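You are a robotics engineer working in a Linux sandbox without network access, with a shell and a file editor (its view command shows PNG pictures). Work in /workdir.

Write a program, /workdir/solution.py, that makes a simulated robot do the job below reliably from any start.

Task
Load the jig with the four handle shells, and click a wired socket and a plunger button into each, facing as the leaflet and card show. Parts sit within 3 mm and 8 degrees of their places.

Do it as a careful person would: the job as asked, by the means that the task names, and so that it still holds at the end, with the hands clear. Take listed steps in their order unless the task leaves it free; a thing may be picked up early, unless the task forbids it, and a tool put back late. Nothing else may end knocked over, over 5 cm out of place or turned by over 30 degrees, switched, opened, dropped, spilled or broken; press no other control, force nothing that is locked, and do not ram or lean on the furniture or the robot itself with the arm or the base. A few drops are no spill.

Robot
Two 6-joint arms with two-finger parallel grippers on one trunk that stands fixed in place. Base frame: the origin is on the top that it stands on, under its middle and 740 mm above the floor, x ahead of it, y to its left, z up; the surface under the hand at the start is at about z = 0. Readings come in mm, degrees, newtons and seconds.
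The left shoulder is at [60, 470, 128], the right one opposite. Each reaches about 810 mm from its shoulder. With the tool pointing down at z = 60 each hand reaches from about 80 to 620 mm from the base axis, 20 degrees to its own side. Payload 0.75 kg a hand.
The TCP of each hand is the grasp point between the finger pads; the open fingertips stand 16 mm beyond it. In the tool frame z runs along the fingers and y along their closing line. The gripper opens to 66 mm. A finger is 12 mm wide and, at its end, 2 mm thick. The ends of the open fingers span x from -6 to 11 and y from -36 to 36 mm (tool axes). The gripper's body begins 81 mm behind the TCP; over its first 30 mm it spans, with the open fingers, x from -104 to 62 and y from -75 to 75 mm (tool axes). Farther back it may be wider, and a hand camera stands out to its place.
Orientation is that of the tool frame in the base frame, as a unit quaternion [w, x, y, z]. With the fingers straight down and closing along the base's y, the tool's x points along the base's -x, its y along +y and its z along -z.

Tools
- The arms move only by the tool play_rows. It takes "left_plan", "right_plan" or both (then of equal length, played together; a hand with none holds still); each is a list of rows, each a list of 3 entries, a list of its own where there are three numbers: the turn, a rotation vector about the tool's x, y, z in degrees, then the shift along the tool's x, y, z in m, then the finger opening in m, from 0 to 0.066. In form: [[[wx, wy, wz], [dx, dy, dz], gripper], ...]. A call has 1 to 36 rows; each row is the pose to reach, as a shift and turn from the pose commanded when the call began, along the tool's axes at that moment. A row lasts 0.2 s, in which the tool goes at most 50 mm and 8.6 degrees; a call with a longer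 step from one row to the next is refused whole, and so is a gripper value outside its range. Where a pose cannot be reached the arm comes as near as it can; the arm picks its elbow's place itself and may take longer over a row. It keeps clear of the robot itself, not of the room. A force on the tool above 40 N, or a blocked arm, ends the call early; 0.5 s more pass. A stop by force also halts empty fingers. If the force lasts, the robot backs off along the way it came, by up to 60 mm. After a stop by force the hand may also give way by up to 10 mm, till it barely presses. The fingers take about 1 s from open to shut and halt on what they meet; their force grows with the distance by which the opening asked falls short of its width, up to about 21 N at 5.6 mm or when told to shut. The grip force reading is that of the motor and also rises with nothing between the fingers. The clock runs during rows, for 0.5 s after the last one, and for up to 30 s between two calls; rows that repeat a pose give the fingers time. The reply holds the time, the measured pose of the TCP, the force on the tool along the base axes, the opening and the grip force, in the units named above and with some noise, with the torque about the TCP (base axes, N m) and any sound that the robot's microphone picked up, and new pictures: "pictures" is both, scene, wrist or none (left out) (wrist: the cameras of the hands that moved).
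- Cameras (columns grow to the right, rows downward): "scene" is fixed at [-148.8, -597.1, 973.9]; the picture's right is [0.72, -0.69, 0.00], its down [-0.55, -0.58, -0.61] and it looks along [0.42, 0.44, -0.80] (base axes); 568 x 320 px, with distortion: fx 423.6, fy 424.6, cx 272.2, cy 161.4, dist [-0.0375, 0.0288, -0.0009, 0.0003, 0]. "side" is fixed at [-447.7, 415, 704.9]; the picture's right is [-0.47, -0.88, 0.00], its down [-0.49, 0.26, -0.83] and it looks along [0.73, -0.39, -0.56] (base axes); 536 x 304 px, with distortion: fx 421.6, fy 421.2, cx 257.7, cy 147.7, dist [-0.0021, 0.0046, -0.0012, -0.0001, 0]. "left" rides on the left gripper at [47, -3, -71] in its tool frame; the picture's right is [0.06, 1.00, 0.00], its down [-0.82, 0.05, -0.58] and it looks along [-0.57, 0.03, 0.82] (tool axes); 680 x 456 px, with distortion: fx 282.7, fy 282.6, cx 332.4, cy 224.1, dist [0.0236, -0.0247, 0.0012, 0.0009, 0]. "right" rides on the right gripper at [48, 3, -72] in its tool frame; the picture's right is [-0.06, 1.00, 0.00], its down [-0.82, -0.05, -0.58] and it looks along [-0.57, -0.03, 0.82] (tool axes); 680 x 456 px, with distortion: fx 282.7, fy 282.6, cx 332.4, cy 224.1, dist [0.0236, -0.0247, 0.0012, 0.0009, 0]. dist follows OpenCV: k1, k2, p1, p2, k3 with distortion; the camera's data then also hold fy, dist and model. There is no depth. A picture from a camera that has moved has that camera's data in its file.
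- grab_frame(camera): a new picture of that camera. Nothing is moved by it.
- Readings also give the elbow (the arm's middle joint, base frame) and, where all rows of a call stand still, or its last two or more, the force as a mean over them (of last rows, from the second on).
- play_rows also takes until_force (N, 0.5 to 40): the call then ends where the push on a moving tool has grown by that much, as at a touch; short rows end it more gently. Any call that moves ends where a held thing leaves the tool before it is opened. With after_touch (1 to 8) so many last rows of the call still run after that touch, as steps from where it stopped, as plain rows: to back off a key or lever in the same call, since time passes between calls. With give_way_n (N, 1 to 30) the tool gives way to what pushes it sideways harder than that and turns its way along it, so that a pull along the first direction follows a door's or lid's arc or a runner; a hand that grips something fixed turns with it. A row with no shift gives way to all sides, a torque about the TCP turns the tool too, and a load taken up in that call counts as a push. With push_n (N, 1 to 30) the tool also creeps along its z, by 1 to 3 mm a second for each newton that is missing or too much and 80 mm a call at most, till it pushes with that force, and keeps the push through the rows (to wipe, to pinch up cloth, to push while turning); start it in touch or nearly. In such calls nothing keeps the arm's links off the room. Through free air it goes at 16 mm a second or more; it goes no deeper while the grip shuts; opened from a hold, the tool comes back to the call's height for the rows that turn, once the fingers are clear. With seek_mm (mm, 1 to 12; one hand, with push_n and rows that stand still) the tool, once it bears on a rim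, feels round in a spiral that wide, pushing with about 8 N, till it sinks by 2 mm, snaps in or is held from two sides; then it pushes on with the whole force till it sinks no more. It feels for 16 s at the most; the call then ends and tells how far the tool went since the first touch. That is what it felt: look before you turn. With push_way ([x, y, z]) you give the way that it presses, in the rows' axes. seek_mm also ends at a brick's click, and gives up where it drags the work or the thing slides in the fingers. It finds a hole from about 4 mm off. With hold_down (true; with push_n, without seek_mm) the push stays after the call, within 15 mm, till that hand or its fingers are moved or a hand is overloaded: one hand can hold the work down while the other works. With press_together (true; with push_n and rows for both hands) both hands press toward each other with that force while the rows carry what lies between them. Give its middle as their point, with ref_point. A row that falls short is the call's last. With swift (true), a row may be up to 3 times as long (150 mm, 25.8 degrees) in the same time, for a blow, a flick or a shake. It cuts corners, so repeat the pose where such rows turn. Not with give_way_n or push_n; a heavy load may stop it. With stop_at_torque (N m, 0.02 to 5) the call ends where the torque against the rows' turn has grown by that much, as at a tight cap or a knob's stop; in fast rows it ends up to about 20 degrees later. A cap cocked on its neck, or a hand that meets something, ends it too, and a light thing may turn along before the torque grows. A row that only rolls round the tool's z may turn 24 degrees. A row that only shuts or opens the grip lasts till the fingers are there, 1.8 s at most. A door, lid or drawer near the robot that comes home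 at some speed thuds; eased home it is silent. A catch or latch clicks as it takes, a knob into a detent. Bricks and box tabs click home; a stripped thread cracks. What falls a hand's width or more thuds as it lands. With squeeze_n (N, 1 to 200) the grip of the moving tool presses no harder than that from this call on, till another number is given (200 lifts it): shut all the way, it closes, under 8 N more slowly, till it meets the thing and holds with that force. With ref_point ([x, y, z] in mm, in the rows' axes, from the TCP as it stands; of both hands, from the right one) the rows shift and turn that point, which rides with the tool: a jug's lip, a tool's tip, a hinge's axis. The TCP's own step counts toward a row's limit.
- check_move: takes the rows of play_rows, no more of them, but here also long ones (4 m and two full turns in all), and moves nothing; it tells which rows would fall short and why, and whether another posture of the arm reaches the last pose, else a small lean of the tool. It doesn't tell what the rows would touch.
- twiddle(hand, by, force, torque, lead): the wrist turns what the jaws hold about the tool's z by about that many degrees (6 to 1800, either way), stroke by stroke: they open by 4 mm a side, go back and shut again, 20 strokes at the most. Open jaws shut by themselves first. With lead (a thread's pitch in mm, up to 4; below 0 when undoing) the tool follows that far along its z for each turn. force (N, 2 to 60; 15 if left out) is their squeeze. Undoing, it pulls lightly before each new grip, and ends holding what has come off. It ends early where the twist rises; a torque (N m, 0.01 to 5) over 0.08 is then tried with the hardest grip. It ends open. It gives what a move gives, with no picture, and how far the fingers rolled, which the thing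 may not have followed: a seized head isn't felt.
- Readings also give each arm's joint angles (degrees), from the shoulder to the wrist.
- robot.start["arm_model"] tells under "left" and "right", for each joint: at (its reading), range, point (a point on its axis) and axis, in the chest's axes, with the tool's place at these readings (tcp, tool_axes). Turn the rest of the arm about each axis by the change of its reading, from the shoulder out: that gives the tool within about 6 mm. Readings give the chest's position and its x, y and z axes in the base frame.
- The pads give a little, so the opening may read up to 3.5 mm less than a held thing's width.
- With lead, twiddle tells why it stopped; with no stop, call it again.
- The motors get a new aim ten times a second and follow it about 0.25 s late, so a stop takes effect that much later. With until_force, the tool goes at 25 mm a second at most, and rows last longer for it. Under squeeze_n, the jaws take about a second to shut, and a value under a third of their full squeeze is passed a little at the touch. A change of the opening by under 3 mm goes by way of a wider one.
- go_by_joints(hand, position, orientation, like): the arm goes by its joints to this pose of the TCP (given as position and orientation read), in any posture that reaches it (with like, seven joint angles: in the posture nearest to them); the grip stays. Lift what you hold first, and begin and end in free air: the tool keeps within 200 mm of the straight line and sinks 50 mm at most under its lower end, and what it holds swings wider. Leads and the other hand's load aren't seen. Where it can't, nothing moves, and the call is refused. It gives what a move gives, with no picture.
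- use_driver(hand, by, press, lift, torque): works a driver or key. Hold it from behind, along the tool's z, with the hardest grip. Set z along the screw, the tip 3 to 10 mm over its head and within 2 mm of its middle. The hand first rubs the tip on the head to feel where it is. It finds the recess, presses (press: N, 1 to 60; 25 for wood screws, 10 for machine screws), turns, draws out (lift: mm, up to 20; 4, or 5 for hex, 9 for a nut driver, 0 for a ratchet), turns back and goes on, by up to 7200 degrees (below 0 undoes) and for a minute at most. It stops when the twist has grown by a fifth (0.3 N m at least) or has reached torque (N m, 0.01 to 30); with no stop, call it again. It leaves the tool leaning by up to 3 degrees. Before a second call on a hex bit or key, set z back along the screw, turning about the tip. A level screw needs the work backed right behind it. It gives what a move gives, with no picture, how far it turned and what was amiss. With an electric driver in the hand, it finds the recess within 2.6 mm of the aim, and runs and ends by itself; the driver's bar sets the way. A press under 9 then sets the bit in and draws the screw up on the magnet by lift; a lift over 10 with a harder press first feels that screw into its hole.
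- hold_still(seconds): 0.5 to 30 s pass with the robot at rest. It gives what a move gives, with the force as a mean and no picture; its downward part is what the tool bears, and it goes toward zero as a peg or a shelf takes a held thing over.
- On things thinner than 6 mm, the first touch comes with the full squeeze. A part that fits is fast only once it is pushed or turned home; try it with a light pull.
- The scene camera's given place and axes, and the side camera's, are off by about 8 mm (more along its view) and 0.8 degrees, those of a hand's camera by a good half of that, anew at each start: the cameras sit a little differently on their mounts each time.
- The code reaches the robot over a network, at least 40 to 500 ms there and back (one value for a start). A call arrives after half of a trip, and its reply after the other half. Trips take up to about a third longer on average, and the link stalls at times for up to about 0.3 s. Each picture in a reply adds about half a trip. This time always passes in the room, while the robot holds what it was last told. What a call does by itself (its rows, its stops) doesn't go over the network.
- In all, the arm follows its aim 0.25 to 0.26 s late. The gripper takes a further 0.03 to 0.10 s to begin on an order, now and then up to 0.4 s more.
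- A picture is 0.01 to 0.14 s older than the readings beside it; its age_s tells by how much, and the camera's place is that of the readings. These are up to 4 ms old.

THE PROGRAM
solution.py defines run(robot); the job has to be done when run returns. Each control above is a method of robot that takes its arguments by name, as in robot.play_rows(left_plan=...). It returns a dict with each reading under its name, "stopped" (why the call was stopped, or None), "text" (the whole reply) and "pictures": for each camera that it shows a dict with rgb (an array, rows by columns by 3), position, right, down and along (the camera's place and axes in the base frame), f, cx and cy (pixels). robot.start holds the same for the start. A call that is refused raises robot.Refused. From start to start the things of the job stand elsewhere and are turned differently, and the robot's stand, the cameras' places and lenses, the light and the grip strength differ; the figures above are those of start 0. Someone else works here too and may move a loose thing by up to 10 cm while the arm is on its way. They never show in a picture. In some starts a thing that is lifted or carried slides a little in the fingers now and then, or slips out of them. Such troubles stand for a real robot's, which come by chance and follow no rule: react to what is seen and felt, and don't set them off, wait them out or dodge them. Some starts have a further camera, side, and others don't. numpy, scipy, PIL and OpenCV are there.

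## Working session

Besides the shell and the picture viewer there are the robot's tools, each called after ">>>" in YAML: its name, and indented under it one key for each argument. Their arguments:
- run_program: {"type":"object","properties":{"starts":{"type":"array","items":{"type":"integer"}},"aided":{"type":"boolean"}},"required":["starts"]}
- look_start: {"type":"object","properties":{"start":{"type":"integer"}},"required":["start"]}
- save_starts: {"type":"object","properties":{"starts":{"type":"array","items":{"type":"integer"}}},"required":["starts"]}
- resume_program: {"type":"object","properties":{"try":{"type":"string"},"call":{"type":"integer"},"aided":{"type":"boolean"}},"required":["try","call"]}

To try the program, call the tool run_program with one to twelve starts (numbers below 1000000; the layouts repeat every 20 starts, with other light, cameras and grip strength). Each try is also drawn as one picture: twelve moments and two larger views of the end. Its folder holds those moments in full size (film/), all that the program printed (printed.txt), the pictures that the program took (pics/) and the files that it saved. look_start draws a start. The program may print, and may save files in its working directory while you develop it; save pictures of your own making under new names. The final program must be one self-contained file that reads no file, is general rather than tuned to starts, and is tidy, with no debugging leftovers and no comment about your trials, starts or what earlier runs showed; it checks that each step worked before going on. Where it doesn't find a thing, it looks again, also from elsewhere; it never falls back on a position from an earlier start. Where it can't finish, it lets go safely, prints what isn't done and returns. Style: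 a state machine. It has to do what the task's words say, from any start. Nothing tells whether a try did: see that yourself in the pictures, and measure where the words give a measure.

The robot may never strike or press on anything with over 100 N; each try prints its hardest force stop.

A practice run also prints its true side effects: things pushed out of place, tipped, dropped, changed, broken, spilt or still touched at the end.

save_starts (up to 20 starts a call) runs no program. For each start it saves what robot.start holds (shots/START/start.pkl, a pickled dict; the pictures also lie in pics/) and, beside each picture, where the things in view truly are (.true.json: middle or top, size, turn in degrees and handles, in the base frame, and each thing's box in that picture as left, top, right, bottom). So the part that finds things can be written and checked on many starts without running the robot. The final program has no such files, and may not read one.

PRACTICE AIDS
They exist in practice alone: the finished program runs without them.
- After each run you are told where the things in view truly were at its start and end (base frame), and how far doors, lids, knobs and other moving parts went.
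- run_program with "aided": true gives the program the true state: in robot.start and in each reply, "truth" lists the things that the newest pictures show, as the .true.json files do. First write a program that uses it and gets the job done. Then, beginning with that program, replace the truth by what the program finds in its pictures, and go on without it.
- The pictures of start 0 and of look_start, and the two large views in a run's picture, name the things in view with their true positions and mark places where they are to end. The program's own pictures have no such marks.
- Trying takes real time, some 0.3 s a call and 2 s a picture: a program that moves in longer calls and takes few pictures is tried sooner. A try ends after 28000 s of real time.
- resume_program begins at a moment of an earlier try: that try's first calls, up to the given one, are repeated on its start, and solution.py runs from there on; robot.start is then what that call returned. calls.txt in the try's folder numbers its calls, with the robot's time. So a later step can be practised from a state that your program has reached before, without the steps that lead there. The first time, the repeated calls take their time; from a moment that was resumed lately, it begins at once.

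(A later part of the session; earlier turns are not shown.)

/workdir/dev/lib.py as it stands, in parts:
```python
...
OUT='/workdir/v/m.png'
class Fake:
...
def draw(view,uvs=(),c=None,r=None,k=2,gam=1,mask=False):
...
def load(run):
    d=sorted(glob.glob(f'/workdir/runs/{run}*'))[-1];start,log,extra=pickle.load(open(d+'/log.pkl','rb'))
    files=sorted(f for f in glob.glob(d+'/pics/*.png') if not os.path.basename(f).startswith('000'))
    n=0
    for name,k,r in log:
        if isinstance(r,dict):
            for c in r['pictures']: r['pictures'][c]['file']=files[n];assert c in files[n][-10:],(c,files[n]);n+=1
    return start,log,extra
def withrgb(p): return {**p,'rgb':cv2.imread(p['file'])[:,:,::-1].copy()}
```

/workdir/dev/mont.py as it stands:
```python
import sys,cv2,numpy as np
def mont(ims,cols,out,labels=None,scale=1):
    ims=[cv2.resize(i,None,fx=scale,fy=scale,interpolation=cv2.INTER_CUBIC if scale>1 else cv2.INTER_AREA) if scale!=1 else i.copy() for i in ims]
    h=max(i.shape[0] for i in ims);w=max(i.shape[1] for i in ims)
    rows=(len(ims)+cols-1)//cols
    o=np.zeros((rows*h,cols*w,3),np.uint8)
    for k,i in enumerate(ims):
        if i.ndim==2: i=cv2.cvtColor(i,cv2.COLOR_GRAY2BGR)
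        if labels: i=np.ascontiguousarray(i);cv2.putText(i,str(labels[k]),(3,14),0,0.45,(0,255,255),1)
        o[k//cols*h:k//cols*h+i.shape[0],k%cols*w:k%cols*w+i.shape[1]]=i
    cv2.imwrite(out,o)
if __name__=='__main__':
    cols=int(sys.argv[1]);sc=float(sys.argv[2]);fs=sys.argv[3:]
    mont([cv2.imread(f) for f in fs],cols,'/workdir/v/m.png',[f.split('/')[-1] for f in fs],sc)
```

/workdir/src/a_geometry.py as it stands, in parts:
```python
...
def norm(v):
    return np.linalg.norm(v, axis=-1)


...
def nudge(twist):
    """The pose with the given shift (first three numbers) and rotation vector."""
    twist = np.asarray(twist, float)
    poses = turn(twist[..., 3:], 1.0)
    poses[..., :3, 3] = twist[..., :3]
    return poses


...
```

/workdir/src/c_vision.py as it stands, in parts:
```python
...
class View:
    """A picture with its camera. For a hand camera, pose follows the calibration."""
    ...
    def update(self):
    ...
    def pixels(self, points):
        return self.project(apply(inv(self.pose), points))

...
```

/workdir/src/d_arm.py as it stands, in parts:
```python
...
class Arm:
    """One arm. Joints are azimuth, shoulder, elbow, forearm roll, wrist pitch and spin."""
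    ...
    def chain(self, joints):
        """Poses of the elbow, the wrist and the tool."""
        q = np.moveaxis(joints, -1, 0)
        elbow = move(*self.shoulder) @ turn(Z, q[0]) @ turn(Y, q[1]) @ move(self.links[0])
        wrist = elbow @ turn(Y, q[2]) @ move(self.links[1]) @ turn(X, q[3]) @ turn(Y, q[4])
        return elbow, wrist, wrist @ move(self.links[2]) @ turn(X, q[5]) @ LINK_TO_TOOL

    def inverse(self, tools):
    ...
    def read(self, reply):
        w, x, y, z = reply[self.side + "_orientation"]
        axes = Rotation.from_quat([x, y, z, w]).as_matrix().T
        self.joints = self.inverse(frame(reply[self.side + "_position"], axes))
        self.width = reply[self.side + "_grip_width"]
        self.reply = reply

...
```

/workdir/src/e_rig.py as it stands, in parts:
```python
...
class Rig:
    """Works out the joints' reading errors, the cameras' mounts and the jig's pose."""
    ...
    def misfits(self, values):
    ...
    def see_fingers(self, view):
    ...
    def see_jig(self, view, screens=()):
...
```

```bash
cd /workdir/runs/006_start13; ls; cat printed.txt | tail -5; grep -v '   down\|settle\|creep' dev.txt | cut -c1-190 | head -150
```

```text
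calls.txt
dev.txt
film
film.png
log.pkl
pics
printed.txt
solution.py
[0] start 0.9276308514102934 None
[0] start 0.640396113260514 None
[2] at left [330. 100. 220.] miss [1.4 1.  1.7] dq [-0.02 -0.33  0.09  0.59 -0.25 -0.1 ]
[5] fing 0.8566137637408652
[6] jig None [0. 0. 0.] [0. 0. 0. 0. 0. 0.]
[7] at left [190. 100. 220.] miss [-0.7  2.5  1. ] dq [-0.2  -0.72  0.69  0.54 -0.31 -0.36]
[8] fing 0.9532108739080978
[8] jig (np.float64(0.6843241248305746), np.float64(315.0142445499664)) [216.59  11.1    2.24] [-0.   -0.01  0.   -1.26  1.05 -0.1 ]
[9] at left [260. 150. 200.] miss [1.83 2.21 2.67] dq [ 0.13 -0.64  0.3   0.54 -0.32  0.19]
[10] jig (np.float64(0.7957647432419838), np.float64(327.53329238158926)) [211.68   6.78  -1.46] [-0.    0.23 -0.13 -1.1   1.18  3.85]
[11] at left [370. 100. 220.] miss [-2.54  0.55  0.54] dq [-0.13 -0.4   0.49 -0.18 -0.02 -0.18]
[12] jig None [211.68   6.78  -1.46] [-0.    0.23 -0.13 -1.1   1.18  3.85]
[13] at left [280.  60. 200.] miss [-0.29 -0.51 -0.11] dq [-0.    0.18 -0.23 -0.13  0.26 -0.22]
[14] jig (np.float64(0.8392689716872668), np.float64(327.00473783031765)) [210.37   5.29  -1.33] [-0.    0.04 -0.01 -1.36  0.92  3.72]
[15] at left [300. 330. 220.] miss [-1.45  2.26 -1.47] dq [ 0.92 -0.72  1.07 -0.83 -0.6   0.96]
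[16] fing 0.8390426139093485
[16] jig None [211.23   4.11  -1.13] [-0.    0.02  0.01 -1.37  0.74  3.51]
[17] at left [330. 440. 220.] miss [-1.9   1.6  -1.26] dq [ 0.73 -0.02  0.33 -0.52  0.3   0.77]
[18] jig None [211.23   4.11  -1.13] [-0.    0.02  0.01 -1.37  0.74  3.51]
[21] at left [ 90. 220. 220.] miss [ 2.42 -0.04  2.54] dq [-0.68 -0.55  0.17  1.57 -0.29 -1.58]
[22] jig (np.float64(0.8465972747350633), np.float64(255.85740617845386)) [210.21   3.47  -0.47] [-0.   -0.23  0.48 -1.63  0.46  2.85]
[25] at right [ 330. -100.  220.] miss [-1.4  1.3  3.8] dq [ 0.19  0.   -0.75  0.17  0.49  0.24]
[28] fing 0.9326039723344343
[29] jig (np.float64(0.5531754364878955), np.float64(290.41974121062196)) [221.75   7.51   0.95] [-0.24  1.17  0.86  1.04 -1.61 -4.48]
[30] at right [ 190. -100.  220.] miss [-0.27 -0.2  -0.35] dq [ 0.16 -0.29  0.4  -0.3  -0.47 -0.02]
[31] fing 0.84749844207459
[31] jig (np.float64(0.8018363938824018), np.float64(319.8662835686581)) [220.     8.78   0.59] [ 0.57  0.3   0.82  0.7  -1.33 -2.55]
[32] at right [ 260. -150.  200.] miss [-1.11 -0.77  1.94] dq [ 0.12 -0.27 -0.03 -0.07  0.28  0.29]
[33] jig (np.float64(0.895684195899445), np.float64(351.19983764273024)) [217.64   9.33   0.19] [ 0.71  0.27  0.4   0.93 -0.78 -1.64]
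[34] at right [ 370. -100.  220.] miss [ 0.04  0.63 -1.25] dq [-0.07 -0.1   0.39  0.26 -0.55 -0.42]
[35] jig None [217.64   9.33   0.19] [ 0.71  0.27  0.4   0.93 -0.78 -1.64]
[36] at right [280. -60. 200.] miss [ 1.63  2.02 -1.39] dq [-0.07  0.45 -0.3   0.17 -0.25  0.07]
[37] jig (np.float64(0.8626234878709135), np.float64(326.17440533025234)) [215.01   7.82  -0.09] [-0.15  0.04  0.13  1.83  0.08 -1.96]
[38] at right [ 300. -330.  220.] miss [-1.5   2.96 -0.71] dq [ 0.3  -0.5   0.7   0.59 -0.93 -0.19]
[39] fing 0.8351850311185716
[39] jig None [214.61   7.02  -0.08] [-0.38 -0.1   0.23  2.02  0.21 -2.15]
[40] at right [ 330. -440.  220.] miss [-3.51 -3.07 -3.17] dq [-1.03 -0.48  1.12  0.49 -0.25 -0.7 ]
[41] jig None [214.61   7.02  -0.08] [-0.38 -0.1   0.23  2.02  0.21 -2.15]
[44] at right [  90. -220.  220.] miss [ 2.23 -1.61  1.73] dq [ 0.52 -0.76  0.46 -1.3  -0.25  1.15]
[45] jig (np.float64(0.901726285971156), np.float64(185.1799784159591)) [213.95   6.14  -0.11] [-0.41 -0.19  0.36  2.06  0.28 -2.11]
[51] at left [336.95  96.54  51.91] miss [ 3.42 -1.49  4.21] dq [ 0.24 -0.25 -0.31  0.18 -0.3  -0.32]
[55] at left [361.99  82.08  54.24] miss [-2.19 -4.85 -1.48] dq [-0.47  0.73 -1.12 -0.25  0.26 -0.01]
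[59] at left [336.95  81.46  51.91] miss [-0.42 -0.82  1.33] dq [-0.14 -0.02 -0.21  0.1   0.25 -0.26]
[63] at left [361.99  95.92  54.24] miss [-1.34  0.62 -0.84] dq [-0.05 -0.25  0.61 -0.06 -0.4  -0.14]
[67] at left [350.    73.93  51.91] miss [ 0.24 -0.87 -0.83] dq [-0.03  0.24 -0.3   0.01  0.02 -0.3 ]
[71] at left [350.   102.84  54.24] miss [-0.18  0.27  3.23] dq [ 0.03 -0.5   0.15 -0.07  0.04 -0.29]
[75] at left [363.05  81.46  51.91] miss [ 0.15 -2.47  1.24] dq [-0.2   0.14 -0.6   0.07  0.04 -0.39]
[79] at left [338.01  95.92  54.24] miss [-0.63 -1.44  0.48] dq [-0.2  -0.01 -0.02  0.22 -0.17 -0.41]
[83] at left [363.05  96.54  51.91] miss [-0.1   0.49  0.61] dq [ 0.15 -0.18  0.26 -0.32 -0.11  0.59]
[87] at left [338.01  82.08  54.24] miss [-0.43  0.04 -1.4 ] dq [-0.14  0.29 -0.13  0.21  0.25 -0.76]
[91] at left [350.   104.07  51.91] miss [-2.91  2.51  1.37] dq [-0.01 -0.92  1.25 -0.39 -0.68  0.77]
[95] at left [350.    75.16  54.24] miss [ 1.24 -1.05  1.22] dq [-0.02  0.32 -0.83  0.21  0.44 -0.21]
[96] unreachable
[99] at right [ 332.   -118.     47.91] miss [ 3.04 -2.76  0.78] dq [-0.48 -0.29  0.33  0.   -0.42 -0.56]
[103] at right [332.   -86.33  49.07] miss [2.83 4.29 1.58] dq [ 0.12  0.82 -1.86 -0.39  0.67  0.3 ]
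[107] at right [ 344.99 -110.5    47.91] miss [ 1.68  0.76 -0.85] dq [-0.12  0.17 -0.11  0.16 -0.34 -0.36]
[111] at right [317.56 -94.67  49.07] miss [-0.07  0.67  1.05] dq [ 0.09  0.03 -0.23 -0.09  0.25  0.21]
[115] at right [344.99 -95.5   47.91] miss [-1.17  1.05 -1.89] dq [ 0.13 -0.13  0.56  0.14 -0.74  0.35]
[119] at right [ 317.56 -111.33   49.07] miss [1.08 0.88 1.84] dq [-0.03 -0.   -0.41  0.07  0.37 -0.16]
[123] at right [332.   -88.    47.91] miss [ 0.29 -0.42 -3.65] dq [-0.05  0.33  0.15 -0.   -0.3  -0.19]
[127] at right [ 332.   -119.67   49.07] miss [-0.64 -1.87  0.94] dq [-0.01 -0.51  0.57 -0.2  -0.36  0.41]
[131] at right [319.01 -95.5   47.91] miss [1.92 0.77 1.68] dq [-0.14  0.2  -0.67  0.01  0.52 -0.44]
[135] at right [ 346.44 -111.33   49.07] miss [ 0.64 -0.19  2.6 ] dq [-0.05 -0.32 -0.03 -0.05  0.08  0.11]
[139] at right [ 319.01 -110.5    47.91] miss [-0.9  -0.56  4.13] dq [-0.   -0.72  0.19  0.32  0.19 -0.11]
[143] at right [346.44 -94.67  49.07] miss [ 0.62  1.64 -1.31] dq [ 0.02  0.27 -0.3   0.13 -0.22  0.24]
[146] at right [347.06 -93.23 167.36] miss [2.84 1.15 8.23] dq [-0.01  0.36 -2.62 -0.36  1.04 -0.1 ]
[151] at right [352.   -53.07  47.91] miss [-1.8   0.68 -0.26] dq [ 0.19 -0.07  0.18  0.11 -0.12 -0.08]
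[152] unreachable
[155] at right [365.05 -45.54  47.91] miss [ 0.76 -0.15 -0.21] dq [-0.13  0.18 -0.24  0.14  0.19 -0.17]
[159] at right [340.01 -31.08  50.24] miss [ 0.02 -0.99 -1.73] dq [ 0.01  0.08  0.25 -0.17 -0.09 -0.12]
[160] unreachable
[163] at right [340.01 -44.92  50.24] miss [ 0.05 -0.    2.49] dq [ 0.1  -0.26 -0.03 -0.34  0.22  0.2 ]
[164] unreachable
[167] at right [352.   -51.84  50.24] miss [-0.02 -0.06  1.19] dq [ 0.08 -0.13 -0.07 -0.36  0.13  0.2 ]
[171] at right [338.95 -30.46  47.91] miss [0.35 1.9  1.  ] dq [ 0.02  0.13 -0.47  0.09  0.05 -0.36]
[175] at right [363.99 -44.92  50.24] miss [ 1.56  1.38 -0.42] dq [-0.06  0.28 -0.43  0.11 -0.12  0.17]
[179] at right [338.95 -45.54  47.91] miss [ 0.09 -0.53  2.59] dq [-0.04 -0.34  0.04  0.06  0.19 -0.11]
[180] unreachable
[182] at right [338.95 -46.27 170.1 ] miss [-0.22 -3.21 -0.71] dq [-0.17 -0.33  0.55  0.05  0.11 -0.2 ]
[187] at right [ 314.   -345.15   38.91] miss [1.59 2.19 1.91] dq [ 0.16 -0.07 -0.27  0.47  0.06 -0.11]
[191] at right [ 314.   -318.99   42.41] miss [-1.79  1.25 -0.68] dq [ 0.19 -0.24  0.36  0.32 -0.46  0.48]
[195] at right [ 327.12 -337.57   38.91] miss [-0.85  0.41  3.27] dq [ 0.06 -0.36 -0.2   0.01  0.75  0.1 ]
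[199] at right [ 304.47 -324.5    42.41] miss [2.04 2.91 2.46] dq [ 0.08  0.1  -0.76  0.31  0.41 -0.61]
[203] at right [ 327.12 -322.43   38.91] miss [ 0.95  1.19 -1.69] dq [ 0.08  0.24 -0.05  0.04 -0.45 -0.11]
[207] at right [ 304.47 -335.5    42.41] miss [ 1.26 -0.93  2.41] dq [-0.44 -0.35 -0.28  0.5   0.57 -0.6 ]
[211] at right [ 314.   -314.85   38.91] miss [-1.68 -1.21 -2.91] dq [ 0.14 -0.23  0.99 -0.31 -1.14  0.4 ]
[215] at right [ 314.   -341.01   42.41] miss [-0.35  1.04 -1.92] dq [ 0.08  0.32  0.22  0.6  -0.42 -0.71]
[219] at right [ 300.88 -322.43   38.91] miss [-0.3  -0.6  -1.82] dq [ 0.23  0.57 -0.1  -0.41  0.35  1.16]
[223] at right [ 323.53 -335.5    42.41] miss [ 1.79 -0.08 -0.19] dq [-0.07  0.15 -0.23 -0.05 -0.11 -0.21]
[224] unreachable
[224] unreachable
[226] at right [ 325.03 -335.68  162.03] miss [ 1.19  0.43 -0.67] dq [-0.15  0.48 -0.32  0.26  0.22 -0.36]
[230] at left [280. 130. 130.] miss [-3.2  -0.01  0.85] dq [-0.45 -0.1  -0.03  0.14  0.53 -0.47]
[232] at right [280.   -25.72 242.51] miss [-0.67 -2.58 -1.57] dq [-0.02 -0.35  0.48 -0.6  -0.01  0.18]
[234] at right [280.   -25.72 342.51] miss [-0.24 -1.13 -0.93] dq [-0.02  0.06 -0.23 -0.51  0.66  0.12]
[238] at left [280. 130. 130.] miss [ 1.    0.01 -0.29] dq [-0.1   0.07 -0.04  0.46 -0.1  -0.42]
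[239] at right [280.   -25.72 242.51] miss [-2.72  0.42  1.84] dq [ 0.36 -0.15 -0.44 -1.19  0.51  1.21]
[241] at right [280.   -25.72 342.51] miss [-0.55  0.54  0.17] dq [ 0.39  0.08 -0.44 -1.24  0.15  0.99]
[246] at left [280. 130. 130.] miss [-1.2  -0.03 -0.15] dq [-0.11 -0.08  0.14 -0.06 -0.02 -0.62]
[247] at right [280.   -25.72 242.51] miss [-0.77 -2.6  -5.38] dq [ 0.04 -0.28  1.23  0.21 -0.78 -0.5 ]
[249] at right [280.   -25.72 342.51] miss [ 1.22 -1.74 -3.85] dq [-0.15 -0.12  0.64 -0.24 -0.19 -0.15]
[254] at left [250. 200. 150.] miss [-1.4   0.04  2.92] dq [-0.19 -0.48 -0.03 -0.01  0.23  0.4 ]
[255] check left hand would fall short: row 1 (row 1: the arm is stretched; short by 193.0 mm and 0.0 degrees; no clear posture reaches the last pose from here)
[256] check every row is in reach
[257] check left hand would fall short: row 1 (row 1: the arm would meet the robot's body; short by 34.0 mm and 0.0 degrees; no clear posture reaches the last pose from here; it does with th
[258] sync [ 0.1   0.04 -0.89 -0.11  2.15 -0.17] [ 0.1   0.58  0.86 -0.1  -0.14 -0.24] time: 461.4
left_position: [251.9, 199.7, 158.3]
left_orientation: [0.009, -0.016, 1.0, 0.009]
left_contact_force: [-4.9, 7.7, -7.2]
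left_torque: [-0.29, -0.16, 0.05]
left_grip_width: 66.0
left_grasp_
[259]   after [ 0.05  0.57  0.78 -0.   -0.11 -0.31]
[260] at left [250. 200. 150.] miss [-0.42  0.56 -6.24] dq [-0.02  0.98  0.12  0.02  0.12 -0.03]
[261] sync [ 0.04 -0.05 -0.69 -0.08  1.88 -0.02] [ 0.04  0.56  0.99 -0.07 -0.4  -0.08] 
[262]   after [ 0.08  0.55  0.86 -0.07 -0.26 -0.04]
[263] at left [270. 200. 150.] miss [ 0.2   2.43 -8.24] dq [ 0.28  1.03  0.43 -0.    0.    0.17]
[264] sync [ 0.05  0.   -0.8  -0.11  2.01  0.12] [ 0.05  0.6   0.86 -0.1  -0.25  0.05] 
[265]   after [ 0.04  0.62  0.74 -0.1  -0.14  0.05]
[266] at left [290. 200. 150.] miss [-0.98 -0.79 -4.11] dq [-0.33  0.79 -0.16  0.24  0.3  -0.48]
[268] at left [285.48  22.37  70.  ] miss [ 1.14  0.85 -2.97] dq [ 0.14  0.38 -0.07  0.06  0.06 -0.32]
[280] at left [261.64  -8.02  70.  ] miss [-0.56 -0.71 -1.91] dq [-0.16  0.33 -0.22  0.2   0.07 -0.11]
[292] at left [292.53  99.53  70.  ] miss [ 1.3  -0.51  1.15] dq [ 0.08 -0.07 -0.13  0.06 -0.09 -0.13]
[304] at left [284.27  77.54  70.  ] miss [ 0.04 -0.42  0.14] dq [-0.04  0.01 -0.05  0.04 -0.03 -0.2 ]
[316] at left [281.74 102.21  70.  ] miss [0.18 0.69 0.42] dq [ 0.08 -0.25  0.3  -0.02 -0.26  0.1 ]
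[328] at left [292.63  -9.67  70.  ] miss [-1.04  1.11 -2.33] dq [-0.07 -0.14  0.7   0.05 -0.42 -0.15]
[340] at left [294.3   -5.97  70.  ] miss [ 0.75  0.82 -1.95] dq [ 0.07 -0.03  0.44  0.1  -0.43 -0.03]
[352] at left [289.19  11.08  70.  ] miss [-2.19 -2.81  1.75] dq [-0.4   0.23 -0.74  0.12  0.49 -0.23]
[361] [[ 0.07  2.6   1.55  0.23  0.12  0.18]
 [-0.41  0.38  0.03 -0.13 -0.69 -0.29]]
```

```bash
cd /workdir/runs/006_start13; grep -A200 'check' dev.txt | cut -c1-400 | head -110
```

```text
[255] check left hand would fall short: row 1 (row 1: the arm is stretched; short by 193.0 mm and 0.0 degrees; no clear posture reaches the last pose from here)
[256] check every row is in reach
[257] check left hand would fall short: row 1 (row 1: the arm would meet the robot's body; short by 34.0 mm and 0.0 degrees; no clear posture reaches the last pose from here; it does with the tool turned by [-1.0, 15.0, 0.0] degrees about the base axes)
[258] sync [ 0.1   0.04 -0.89 -0.11  2.15 -0.17] [ 0.1   0.58  0.86 -0.1  -0.14 -0.24] time: 461.4
left_position: [251.9, 199.7, 158.3]
left_orientation: [0.009, -0.016, 1.0, 0.009]
left_contact_force: [-4.9, 7.7, -7.2]
left_torque: [-0.29, -0.16, 0.05]
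left_grip_width: 66.0
left_grasp_
[259]   after [ 0.05  0.57  0.78 -0.   -0.11 -0.31]
[260] at left [250. 200. 150.] miss [-0.42  0.56 -6.24] dq [-0.02  0.98  0.12  0.02  0.12 -0.03]
[261] sync [ 0.04 -0.05 -0.69 -0.08  1.88 -0.02] [ 0.04  0.56  0.99 -0.07 -0.4  -0.08] 
[262]   after [ 0.08  0.55  0.86 -0.07 -0.26 -0.04]
[263] at left [270. 200. 150.] miss [ 0.2   2.43 -8.24] dq [ 0.28  1.03  0.43 -0.    0.    0.17]
[264] sync [ 0.05  0.   -0.8  -0.11  2.01  0.12] [ 0.05  0.6   0.86 -0.1  -0.25  0.05] 
[265]   after [ 0.04  0.62  0.74 -0.1  -0.14  0.05]
[266] at left [290. 200. 150.] miss [-0.98 -0.79 -4.11] dq [-0.33  0.79 -0.16  0.24  0.3  -0.48]
[268] at left [285.48  22.37  70.  ] miss [ 1.14  0.85 -2.97] dq [ 0.14  0.38 -0.07  0.06  0.06 -0.32]
[269]    settle [-0.64  0.32 -3.03]
[270]    settle [-1.81  0.51 -5.14]
[271]    settle [ 1.81  0.6  -1.67]
[272]    settle [-0.92 -0.92 -3.19]
[273]    down [ 0.04 -0.33 -0.47]
[274]    down [0.4  0.25 1.85]
[275]    down [ 0.25  0.28 -1.55]
[277]    creep [-0.49  0.99 -4.32]
[280] at left [261.64  -8.02  70.  ] miss [-0.56 -0.71 -1.91] dq [-0.16  0.33 -0.22  0.2   0.07 -0.11]
[281]    settle [ 0.07 -0.6  -2.72]
[282]    settle [ 1.26 -0.55 -0.46]
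[283]    settle [ 1.75 -0.29 -0.32]
[284]    settle [ 0.1   1.55 -2.49]
[285]    down [-0.74  0.44 -0.76]
[286]    down [-0.56  0.94 -2.79]
[287]    down [-0.03  0.37  0.99]
[289]    creep [ 0.28 -0.66  1.29]
[292] at left [292.53  99.53  70.  ] miss [ 1.3  -0.51  1.15] dq [ 0.08 -0.07 -0.13  0.06 -0.09 -0.13]
[293]    settle [-0.41  0.99 -0.77]
[294]    settle [-1.28 -0.56 -0.87]
[295]    settle [ 0.49 -0.06 -1.61]
[296]    settle [ 0.07 -2.07  0.95]
[297]    down [0.22 0.52 1.27]
[298]    down [ 0.16  0.59 -1.07]
[299]    down [ 0.45  0.87 -1.24]
[301]    creep [ 0.11  2.13 -2.91]
[304] at left [284.27  77.54  70.  ] miss [ 0.04 -0.42  0.14] dq [-0.04  0.01 -0.05  0.04 -0.03 -0.2 ]
[305]    settle [-0.34 -0.03 -0.76]
[306]    settle [-0.43  0.24  0.68]
[307]    settle [ 0.02 -0.28  0.16]
[308]    settle [-0.48  0.32 -0.54]
[309]    down [-0.42 -0.14  0.25]
[310]    down [-0.21 -0.43 -0.14]
[311]    down [-0.79 -0.01 -0.43]
[313]    creep [-1.63  0.86 -2.5 ]
[316] at left [281.74 102.21  70.  ] miss [0.18 0.69 0.42] dq [ 0.08 -0.25  0.3  -0.02 -0.26  0.1 ]
[317]    settle [-0.23  0.66 -2.05]
[318]    settle [-0.55  0.03 -1.63]
[319]    settle [ 0.18 -0.63  0.74]
[320]    settle [-0.07 -1.08  1.51]
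[321]    down [-0.54 -0.23  1.86]
[322]    down [-0.53 -0.27  0.98]
[323]    down [-0.11 -0.56  0.5 ]
[325]    creep [-0.35  0.6  -1.37]
[328] at left [292.63  -9.67  70.  ] miss [-1.04  1.11 -2.33] dq [-0.07 -0.14  0.7   0.05 -0.42 -0.15]
[329]    settle [-0.49  1.95 -3.4 ]
[330]    settle [ 1.05  1.09 -1.13]
[331]    settle [ 0.56  0.47 -0.13]
[332]    settle [0.27 0.07 0.27]
[333]    down [-1.22  2.51 -1.28]
[334]    down [0.84 0.3  1.54]
[335]    down [ 0.72 -0.59 -0.32]
[337]    creep [-0.62  0.21 -2.7 ]
[340] at left [294.3   -5.97  70.  ] miss [ 0.75  0.82 -1.95] dq [ 0.07 -0.03  0.44  0.1  -0.43 -0.03]
[341]    settle [ 0.02  0.44 -2.02]
[342]    settle [-1.26 -1.19 -0.72]
[343]    settle [ 0.47 -0.56 -0.24]
[344]    settle [0.45 0.36 0.46]
[345]    down [ 0.72  1.11 -3.3 ]
[346]    down [ 0.37 -0.04 -0.72]
[347]    down [ 0.51 -0.55  2.46]
[349]    creep [ 0.41 -0.49  3.85]
[352] at left [289.19  11.08  70.  ] miss [-2.19 -2.81  1.75] dq [-0.4   0.23 -0.74  0.12  0.49 -0.23]
[353]    settle [-3.54 -1.22 -2.11]
[354]    settle [-1.12 -0.23  0.26]
[355]    settle [1.08 1.76 0.5 ]
[356]    settle [1.11 1.44 0.58]
[357]    down [ 0.53  1.09 -0.81]
[358]    down [-0.2   1.14 -0.98]
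[359]    down [ 0.73 -0.6   0.96]
[361]    creep [ 0.53 -0.63  2.06]
[361] [[ 0.07  2.6   1.55  0.23  0.12  0.18]
 [-0.41  0.38  0.03 -0.13 -0.69 -0.29]]
```

```bash
cd /workdir/dev; cat > t2.py <<'E'
from lib import *
start,log,tags=load('006');rb=Fake(start);arms=[Arm(rb,s) for s in ('left','right')];a=arms[0]
cmd=a.chain(a.command)[2];prev=None
def better(a,r):
    a.read(r);q=a.joints.copy();ja=np.array(r[a.side+'_joint angles'])
    return q,ja
for i,(n,k,r) in enumerate(log):
    if n=='go_by_joints': a.read(r);cmd=a.chain(a.joints)[2]
    if n=='play_rows' and 'left_plan' in k:
        w,d,g=k['left_plan'][-1];cmd=cmd@nudge(np.r_[np.array(d)*1000,w])
    if 266<=i<303:
        q,ja=better(a,r);qc=a.inverse(cmd)
        if prev is not None: print(i,'%.1f'%r['time'],len(k.get('left_plan',[])),'dc',(qc-prev[0])[:5],'dm',(q-prev[1])[:5],'e',(q-qc)[:5],'ja',(ja-prev[2])[[0,1,3,4,5]])
        prev=qc,q,ja
ims=[cv2.imread(log[t[0]][2]['pictures']['right']['file']) for t in tags if t[-1] is not None and len(t)==3 and t[2]=='hand']
mont([(255*(i/255.)**.6).astype(np.uint8) for i in ims],3,OUT,scale=.9)
E
python t2.py
```

```text
267 474.2 4 dc [-0.24  1.9   5.17 -0.01 -6.61] dm [-0.21  2.22  3.78  0.04 -5.98] e [ 0.35 -0.21 -1.21  0.52  0.83] ja [ 0.2  2.2  3.8  0.  -6. ]
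268 475.2 2 dc [-0.08 -0.58  0.04 -0.02 -0.03] dm [-0.1  -0.05  0.1  -0.27 -0.07] e [ 0.32  0.32 -1.15  0.27  0.8 ] ja [0.1 0.  0.  0.2 0. ]
269 476.2 2 dc [-0.02 -0.2  -0.    0.13  0.  ] dm [-0.2   0.11  0.23  0.21 -0.17] e [ 0.14  0.63 -0.92  0.35  0.62] ja [ 0.2  0.   0.4 -0.2 -0.3]
270 477.2 2 dc [ 0.62 -0.28 -0.95  0.01  0.43] dm [ 0.37 -0.09 -0.54  0.    0.36] e [-0.1   0.81 -0.51  0.34  0.56] ja [-0.4  0.  -0.6  0.1  0.5]
271 478.2 2 dc [-0.52 -0.2   0.93 -0.01 -0.42] dm [-0.36 -0.08  0.44  0.01 -0.6 ] e [ 0.06  0.94 -1.    0.37  0.37] ja [ 0.3  0.   0.3 -0.1 -0.5]
272 479.2 2 dc [ 0.39  0.01  0.2   0.01 -0.22] dm [ 0.17  0.03  0.   -0.11  0.01] e [-0.16  0.96 -1.2   0.25  0.6 ] ja [-0.1  0.   0.   0.1  0. ]
273 480.5 2 dc [-0.    0.    0.37 -0.01 -0.5 ] dm [ 0.11  0.    0.13 -0.11 -0.09] e [-0.05  0.95 -1.43  0.15  1.  ] ja [-0.1  0.   0.2  0.1 -0.2]
274 481.5 2 dc [-0.31  1.56  0.45  0.11 -0.73] dm [-0.06  0.33  0.7   0.12 -1.07] e [ 0.2  -0.27 -1.18  0.16  0.66] ja [ 0.   0.3  0.7 -0.1 -1. ]
275 487.1 0 dc [0. 0. 0. 0. 0.] dm [-0.06  0.26  0.06  0.04  0.04] e [ 0.14 -0.02 -1.12  0.2   0.7 ] ja [ 0.1  0.2  0.2  0.  -0.1]
276 488.1 2 dc [ 0.  0.  0. -0.  0.] dm [ 0.01 -0.01  0.05  0.   -0.04] e [ 0.14 -0.02 -1.07  0.2   0.66] ja [0. 0. 0. 0. 0.]
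277 489.3 3 dc [ 0.04 -3.61 -6.58  0.01  8.75] dm [-0.2  -1.67 -5.37  0.07  8.13] e [-0.1   1.92  0.14  0.27  0.03] ja [ 0.2 -1.6 -5.4 -0.2  8.1]
278 490.6 3 dc [-3.91  5.09 -7.02 -0.08  2.61] dm [-3.82  3.16 -7.53  0.11  2.69] e [-0.01 -0.01 -0.37  0.45  0.11] ja [ 3.8  3.1 -7.5  0.   2.6]
279 492.0 4 dc [ 0.27  1.54  6.18 -0.1  -7.09] dm [-0.02  1.72  4.97  0.05 -6.33] e [-0.3   0.18 -1.58  0.6   0.86] ja [ 0.   1.8  4.9  0.  -6.2]
280 493.0 2 dc [ 0.12 -1.5   0.13 -0.13 -0.03] dm [ 0.1  -0.1   0.33 -0.08 -0.45] e [-0.32  1.58 -1.38  0.64  0.44] ja [-0.1  0.   0.1  0.1 -0.2]
281 494.0 2 dc [ 0.05 -0.16 -1.28 -0.07  0.68] dm [ 0.26  0.08 -0.58 -0.34  0.61] e [-0.11  1.82 -0.68  0.37  0.37] ja [-0.2  0.  -0.4  0.2  0.4]
282 495.0 2 dc [-0.37 -0.17  1.21  0.33 -0.45] dm [-0.09 -0.03  0.02  0.37 -0.01] e [ 0.17  1.97 -1.86  0.41  0.82] ja [ 0.   0.   0.  -0.3  0.1]
283 496.0 2 dc [-0.06 -0.17  0.26 -0.21 -0.13] dm [-0.11 -0.02  0.46  0.06  0.03] e [ 0.12  2.12 -1.67  0.69  0.99] ja [ 0.2 -0.1  0.5  0.   0. ]
284 497.0 2 dc [-0.   -0.01  0.31 -0.13 -0.62] dm [ 0.01  0.02  0.22 -0.34 -0.47] e [ 0.13  2.14 -1.76  0.47  1.14] ja [ 0.   0.   0.3  0.3 -0.6]
285 498.1 2 dc [-0.    0.    0.36  0.25 -0.62] dm [-0.02 -0.06  1.1   0.14 -1.33] e [ 0.11  2.07 -1.02  0.37  0.42] ja [ 0.  -0.1  1.  -0.1 -1.3]
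286 499.2 2 dc [-0.01  2.27 -0.94  0.    0.28] dm [-0.03  0.17 -0.46  0.15  0.36] e [ 0.09 -0.03 -0.53  0.52  0.5 ] ja [ 0.   0.3 -0.5 -0.1  0.4]
287 504.9 0 dc [0. 0. 0. 0. 0.] dm [ 0.01  0.11 -0.26 -0.04  0.04] e [ 0.1   0.08 -0.79  0.48  0.53] ja [ 0.   0.1 -0.2 -0.1  0. ]
288 505.9 2 dc [ 0.  0.  0. -0.  0.] dm [-0.    0.02 -0.04 -0.    0.02] e [ 0.1   0.1  -0.83  0.48  0.55] ja [0. 0. 0. 0. 0.]
289 507.1 3 dc [ 0.05 -3.98 -6.11  0.01  7.93] dm [ 0.02 -1.91 -5.66 -0.21  7.76] e [ 0.06  2.17 -0.37  0.26  0.39] ja [ 0.  -1.9 -5.7  0.2  7.8]
290 508.5 4 dc [  9.55 -16.65  28.05   0.18 -10.71] dm [  9.01 -17.41  26.92   0.19 -10.  ] e [-0.48  1.4  -1.51  0.26  1.1 ] ja [ -9.1 -17.5  27.   -0.1 -10.1]
291 509.9 4 dc [ 0.13  4.72  4.38 -0.14 -7.1 ] dm [ 0.35  3.03  4.47 -0.03 -7.45] e [-0.26 -0.28 -1.42  0.37  0.74] ja [-0.3  3.1  4.4  0.  -7.3]
292 511.0 2 dc [-0.47  0.04  0.08 -0.06  0.68] dm [-0.06  0.29 -0.06 -0.06  0.59] e [ 0.15 -0.03 -1.56  0.37  0.65] ja [0.1 0.2 0.  0.  0.5]
293 512.0 2 dc [ 0.01 -1.81  0.11 -0.   -0.6 ] dm [-0.12 -0.04  0.08 -0.19 -0.34] e [ 0.02  1.75 -1.59  0.19  0.92] ja [ 0.1  0.   0.1  0.3 -0.4]
294 513.0 2 dc [ 0.42 -0.11  0.07  0.14 -0.09] dm [ 0.19 -0.07  0.26  0.09 -0.5 ] e [-0.21  1.79 -1.4   0.14  0.51] ja [-0.2  0.   0.1 -0.1 -0.4]
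295 514.0 2 dc [-0.43 -0.09 -1.57  0.04  0.41] dm [-0.25 -0.07 -0.42  0.15  0.29] e [-0.04  1.81 -0.25  0.26  0.38] ja [ 0.3 -0.1 -0.4 -0.2  0.3]
296 515.0 2 dc [ 0.37  2.11  1.75  0.01 -0.72] dm [ 0.19 -0.    0.56  0.02 -0.31] e [-0.22 -0.3  -1.44  0.26  0.78] ja [-0.2  0.   0.6  0.  -0.3]
297 516.0 2 dc [-0.    0.34  0.25 -0.18 -0.56] dm [ 0.01  0.66  0.06 -0.02 -0.31] e [-0.21  0.02 -1.63  0.43  1.04] ja [ 0.   0.7  0.   0.  -0.2]
298 517.0 2 dc [-0.    0.    0.36 -0.04 -0.67] dm [ 0.21  0.01  0.64 -0.36 -1.  ] e [ 0.01  0.03 -1.34  0.11  0.71] ja [-0.2  0.   0.7  0.3 -1.1]
299 522.6 0 dc [0. 0. 0. 0. 0.] dm [ 0.03  0.08  0.18  0.02 -0.01] e [ 0.04  0.12 -1.17  0.14  0.7 ] ja [-0.1  0.   0.2  0.  -0.1]
300 523.7 2 dc [0. 0. 0. 0. 0.] dm [ 0.01  0.    0.04  0.   -0.04] e [ 0.05  0.12 -1.13  0.14  0.66] ja [0. 0. 0. 0. 0.]
301 524.9 3 dc [ 0.04 -5.23 -6.09  0.01  8.92] dm [ 0.01 -3.29 -5.4   0.07  8.47] e [ 0.02  2.07 -0.43  0.2   0.2 ] ja [ 0.  -3.3 -5.3 -0.1  8.4]
302 525.9 2 dc [-2.66  4.67 -4.17  0.13  1.31] dm [-2.72  2.56 -4.29  0.27  1.28] e [-0.04 -0.04 -0.55  0.34  0.17] ja [ 2.7  2.6 -4.3 -0.1  1.3]
```

View /workdir/v/m.png

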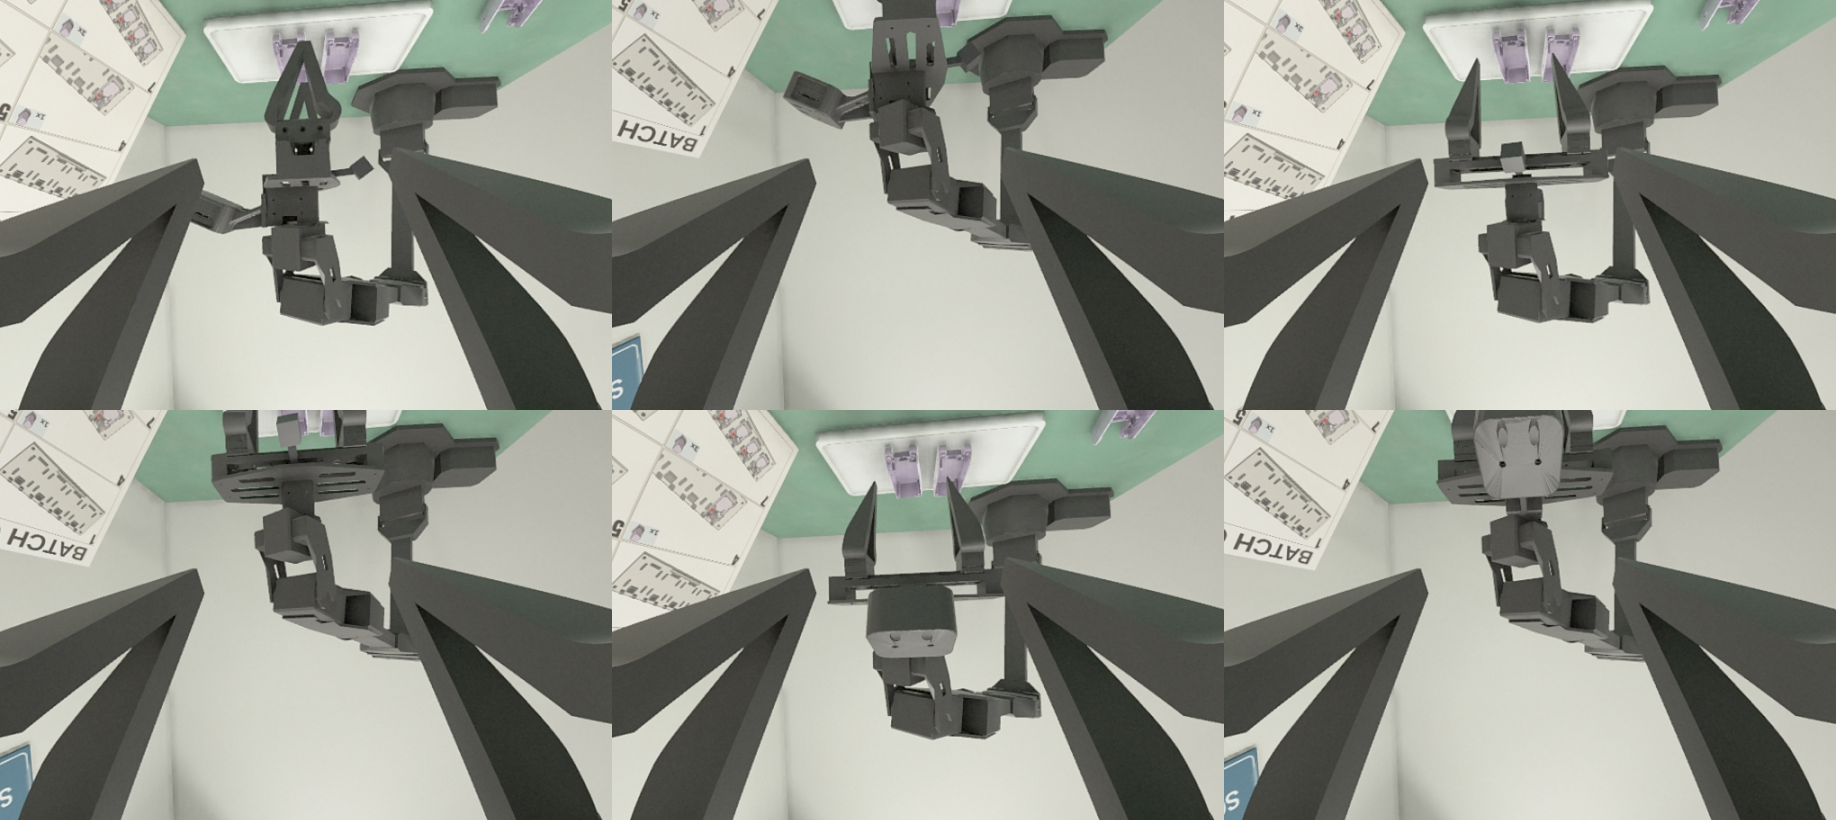

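```bash
cd /workdir/dev; head -c 600 ../runs/006_start13/calls.txt; cat > v6.py <<'E'
from lib import *
def calibrated(run):
    start,log,tags=load(run);rb=Fake(start);arms=[Arm(rb,s) for s in ('left','right')];rig=Rig(arms);V=[]
    for a in arms: rig.see_fingers(View(start['pictures'][a.side],a,a.width))
    for t in tags:
        if len(t)!=3: continue
        i,side,tag=t;a=arms[side=='right'];r=log[i][2];v=View(withrgb(r['pictures'][side]),a,r[side+'_grip_width']);v.tag=tag;v.call=i;V.append(v)
    for v in V:
        if v.tag=='fing': rig.see_fingers(v)
    for k in range(2):
      for v in V:
        if v.tag=='survey' and not getattr(v,'used',0): v.used=rig.see_jig(v) is not None;(k or rig.see_fingers(v))
    for v in V: v.update()
    return arms,rig,V,tags
if __name__=='__main__':
    arms,rig,V,tags=calibrated('006');print(rig.values,norm(rig.misfits(rig.values[None])[0]))
    S=[v for v in V if v.tag=='shell']
    mont([draw(v,c=v.pixels(np.array([350+7,89+19,10.])),r=110,k=2.1) for v in S],4,OUT)
E
python v6.py
```

```text
1 2.6 s play_rows
2 4.2 s play_rows
3 6.8 s play_rows
4 7.9 s play_rows
5 10.6 s play_rows
6 11.6 s play_rows
7 13.6 s play_rows
8 14.7 s play_rows
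9 19.0 s play_rows
10 20.0 s play_rows
11 24.1 s play_rows
12 25.1 s play_rows
13 28.9 s play_rows
14 30.0 s play_rows
15 32.7 s play_rows
16 33.7 s play_rows
17 35.4 s play_rows
18 36.4 s play_rows
19 40.1 s play_rows
20 43.7 s play_rows
21 46.7 s play_rows
22 47.7 s play_rows
23 51.5 s play_rows
24 54.7 s play_rows
25 57.5 s play_rows
26 60.2 s play_rows
27 61.2 s play_rows
28 64.0 s play_rows
29 65.0 s play_rows
30 66.9 s play_rows
31 67.9 s pla[213.97   6.25  -0.14   0.61  -0.48   0.75  -1.66   0.47   3.19  -2.88   1.57  -5.71  -0.06   0.1    0.03  -0.41  -0.18   0.34   2.08   0.28  -2.08   1.66  -0.35   8.06
   0.55   0.09  -0.13] [ 0.71 19.98  1.26  1.09  0.65 10.91  0.57  1.92  0.34  0.58  2.81  0.52  0.59  0.6   2.5   0.57 26.51  0.56  1.52  0.62  2.05  0.74  0.67  1.5   0.65  0.67  0.5   1.47
  0.52  1.6 ]
```

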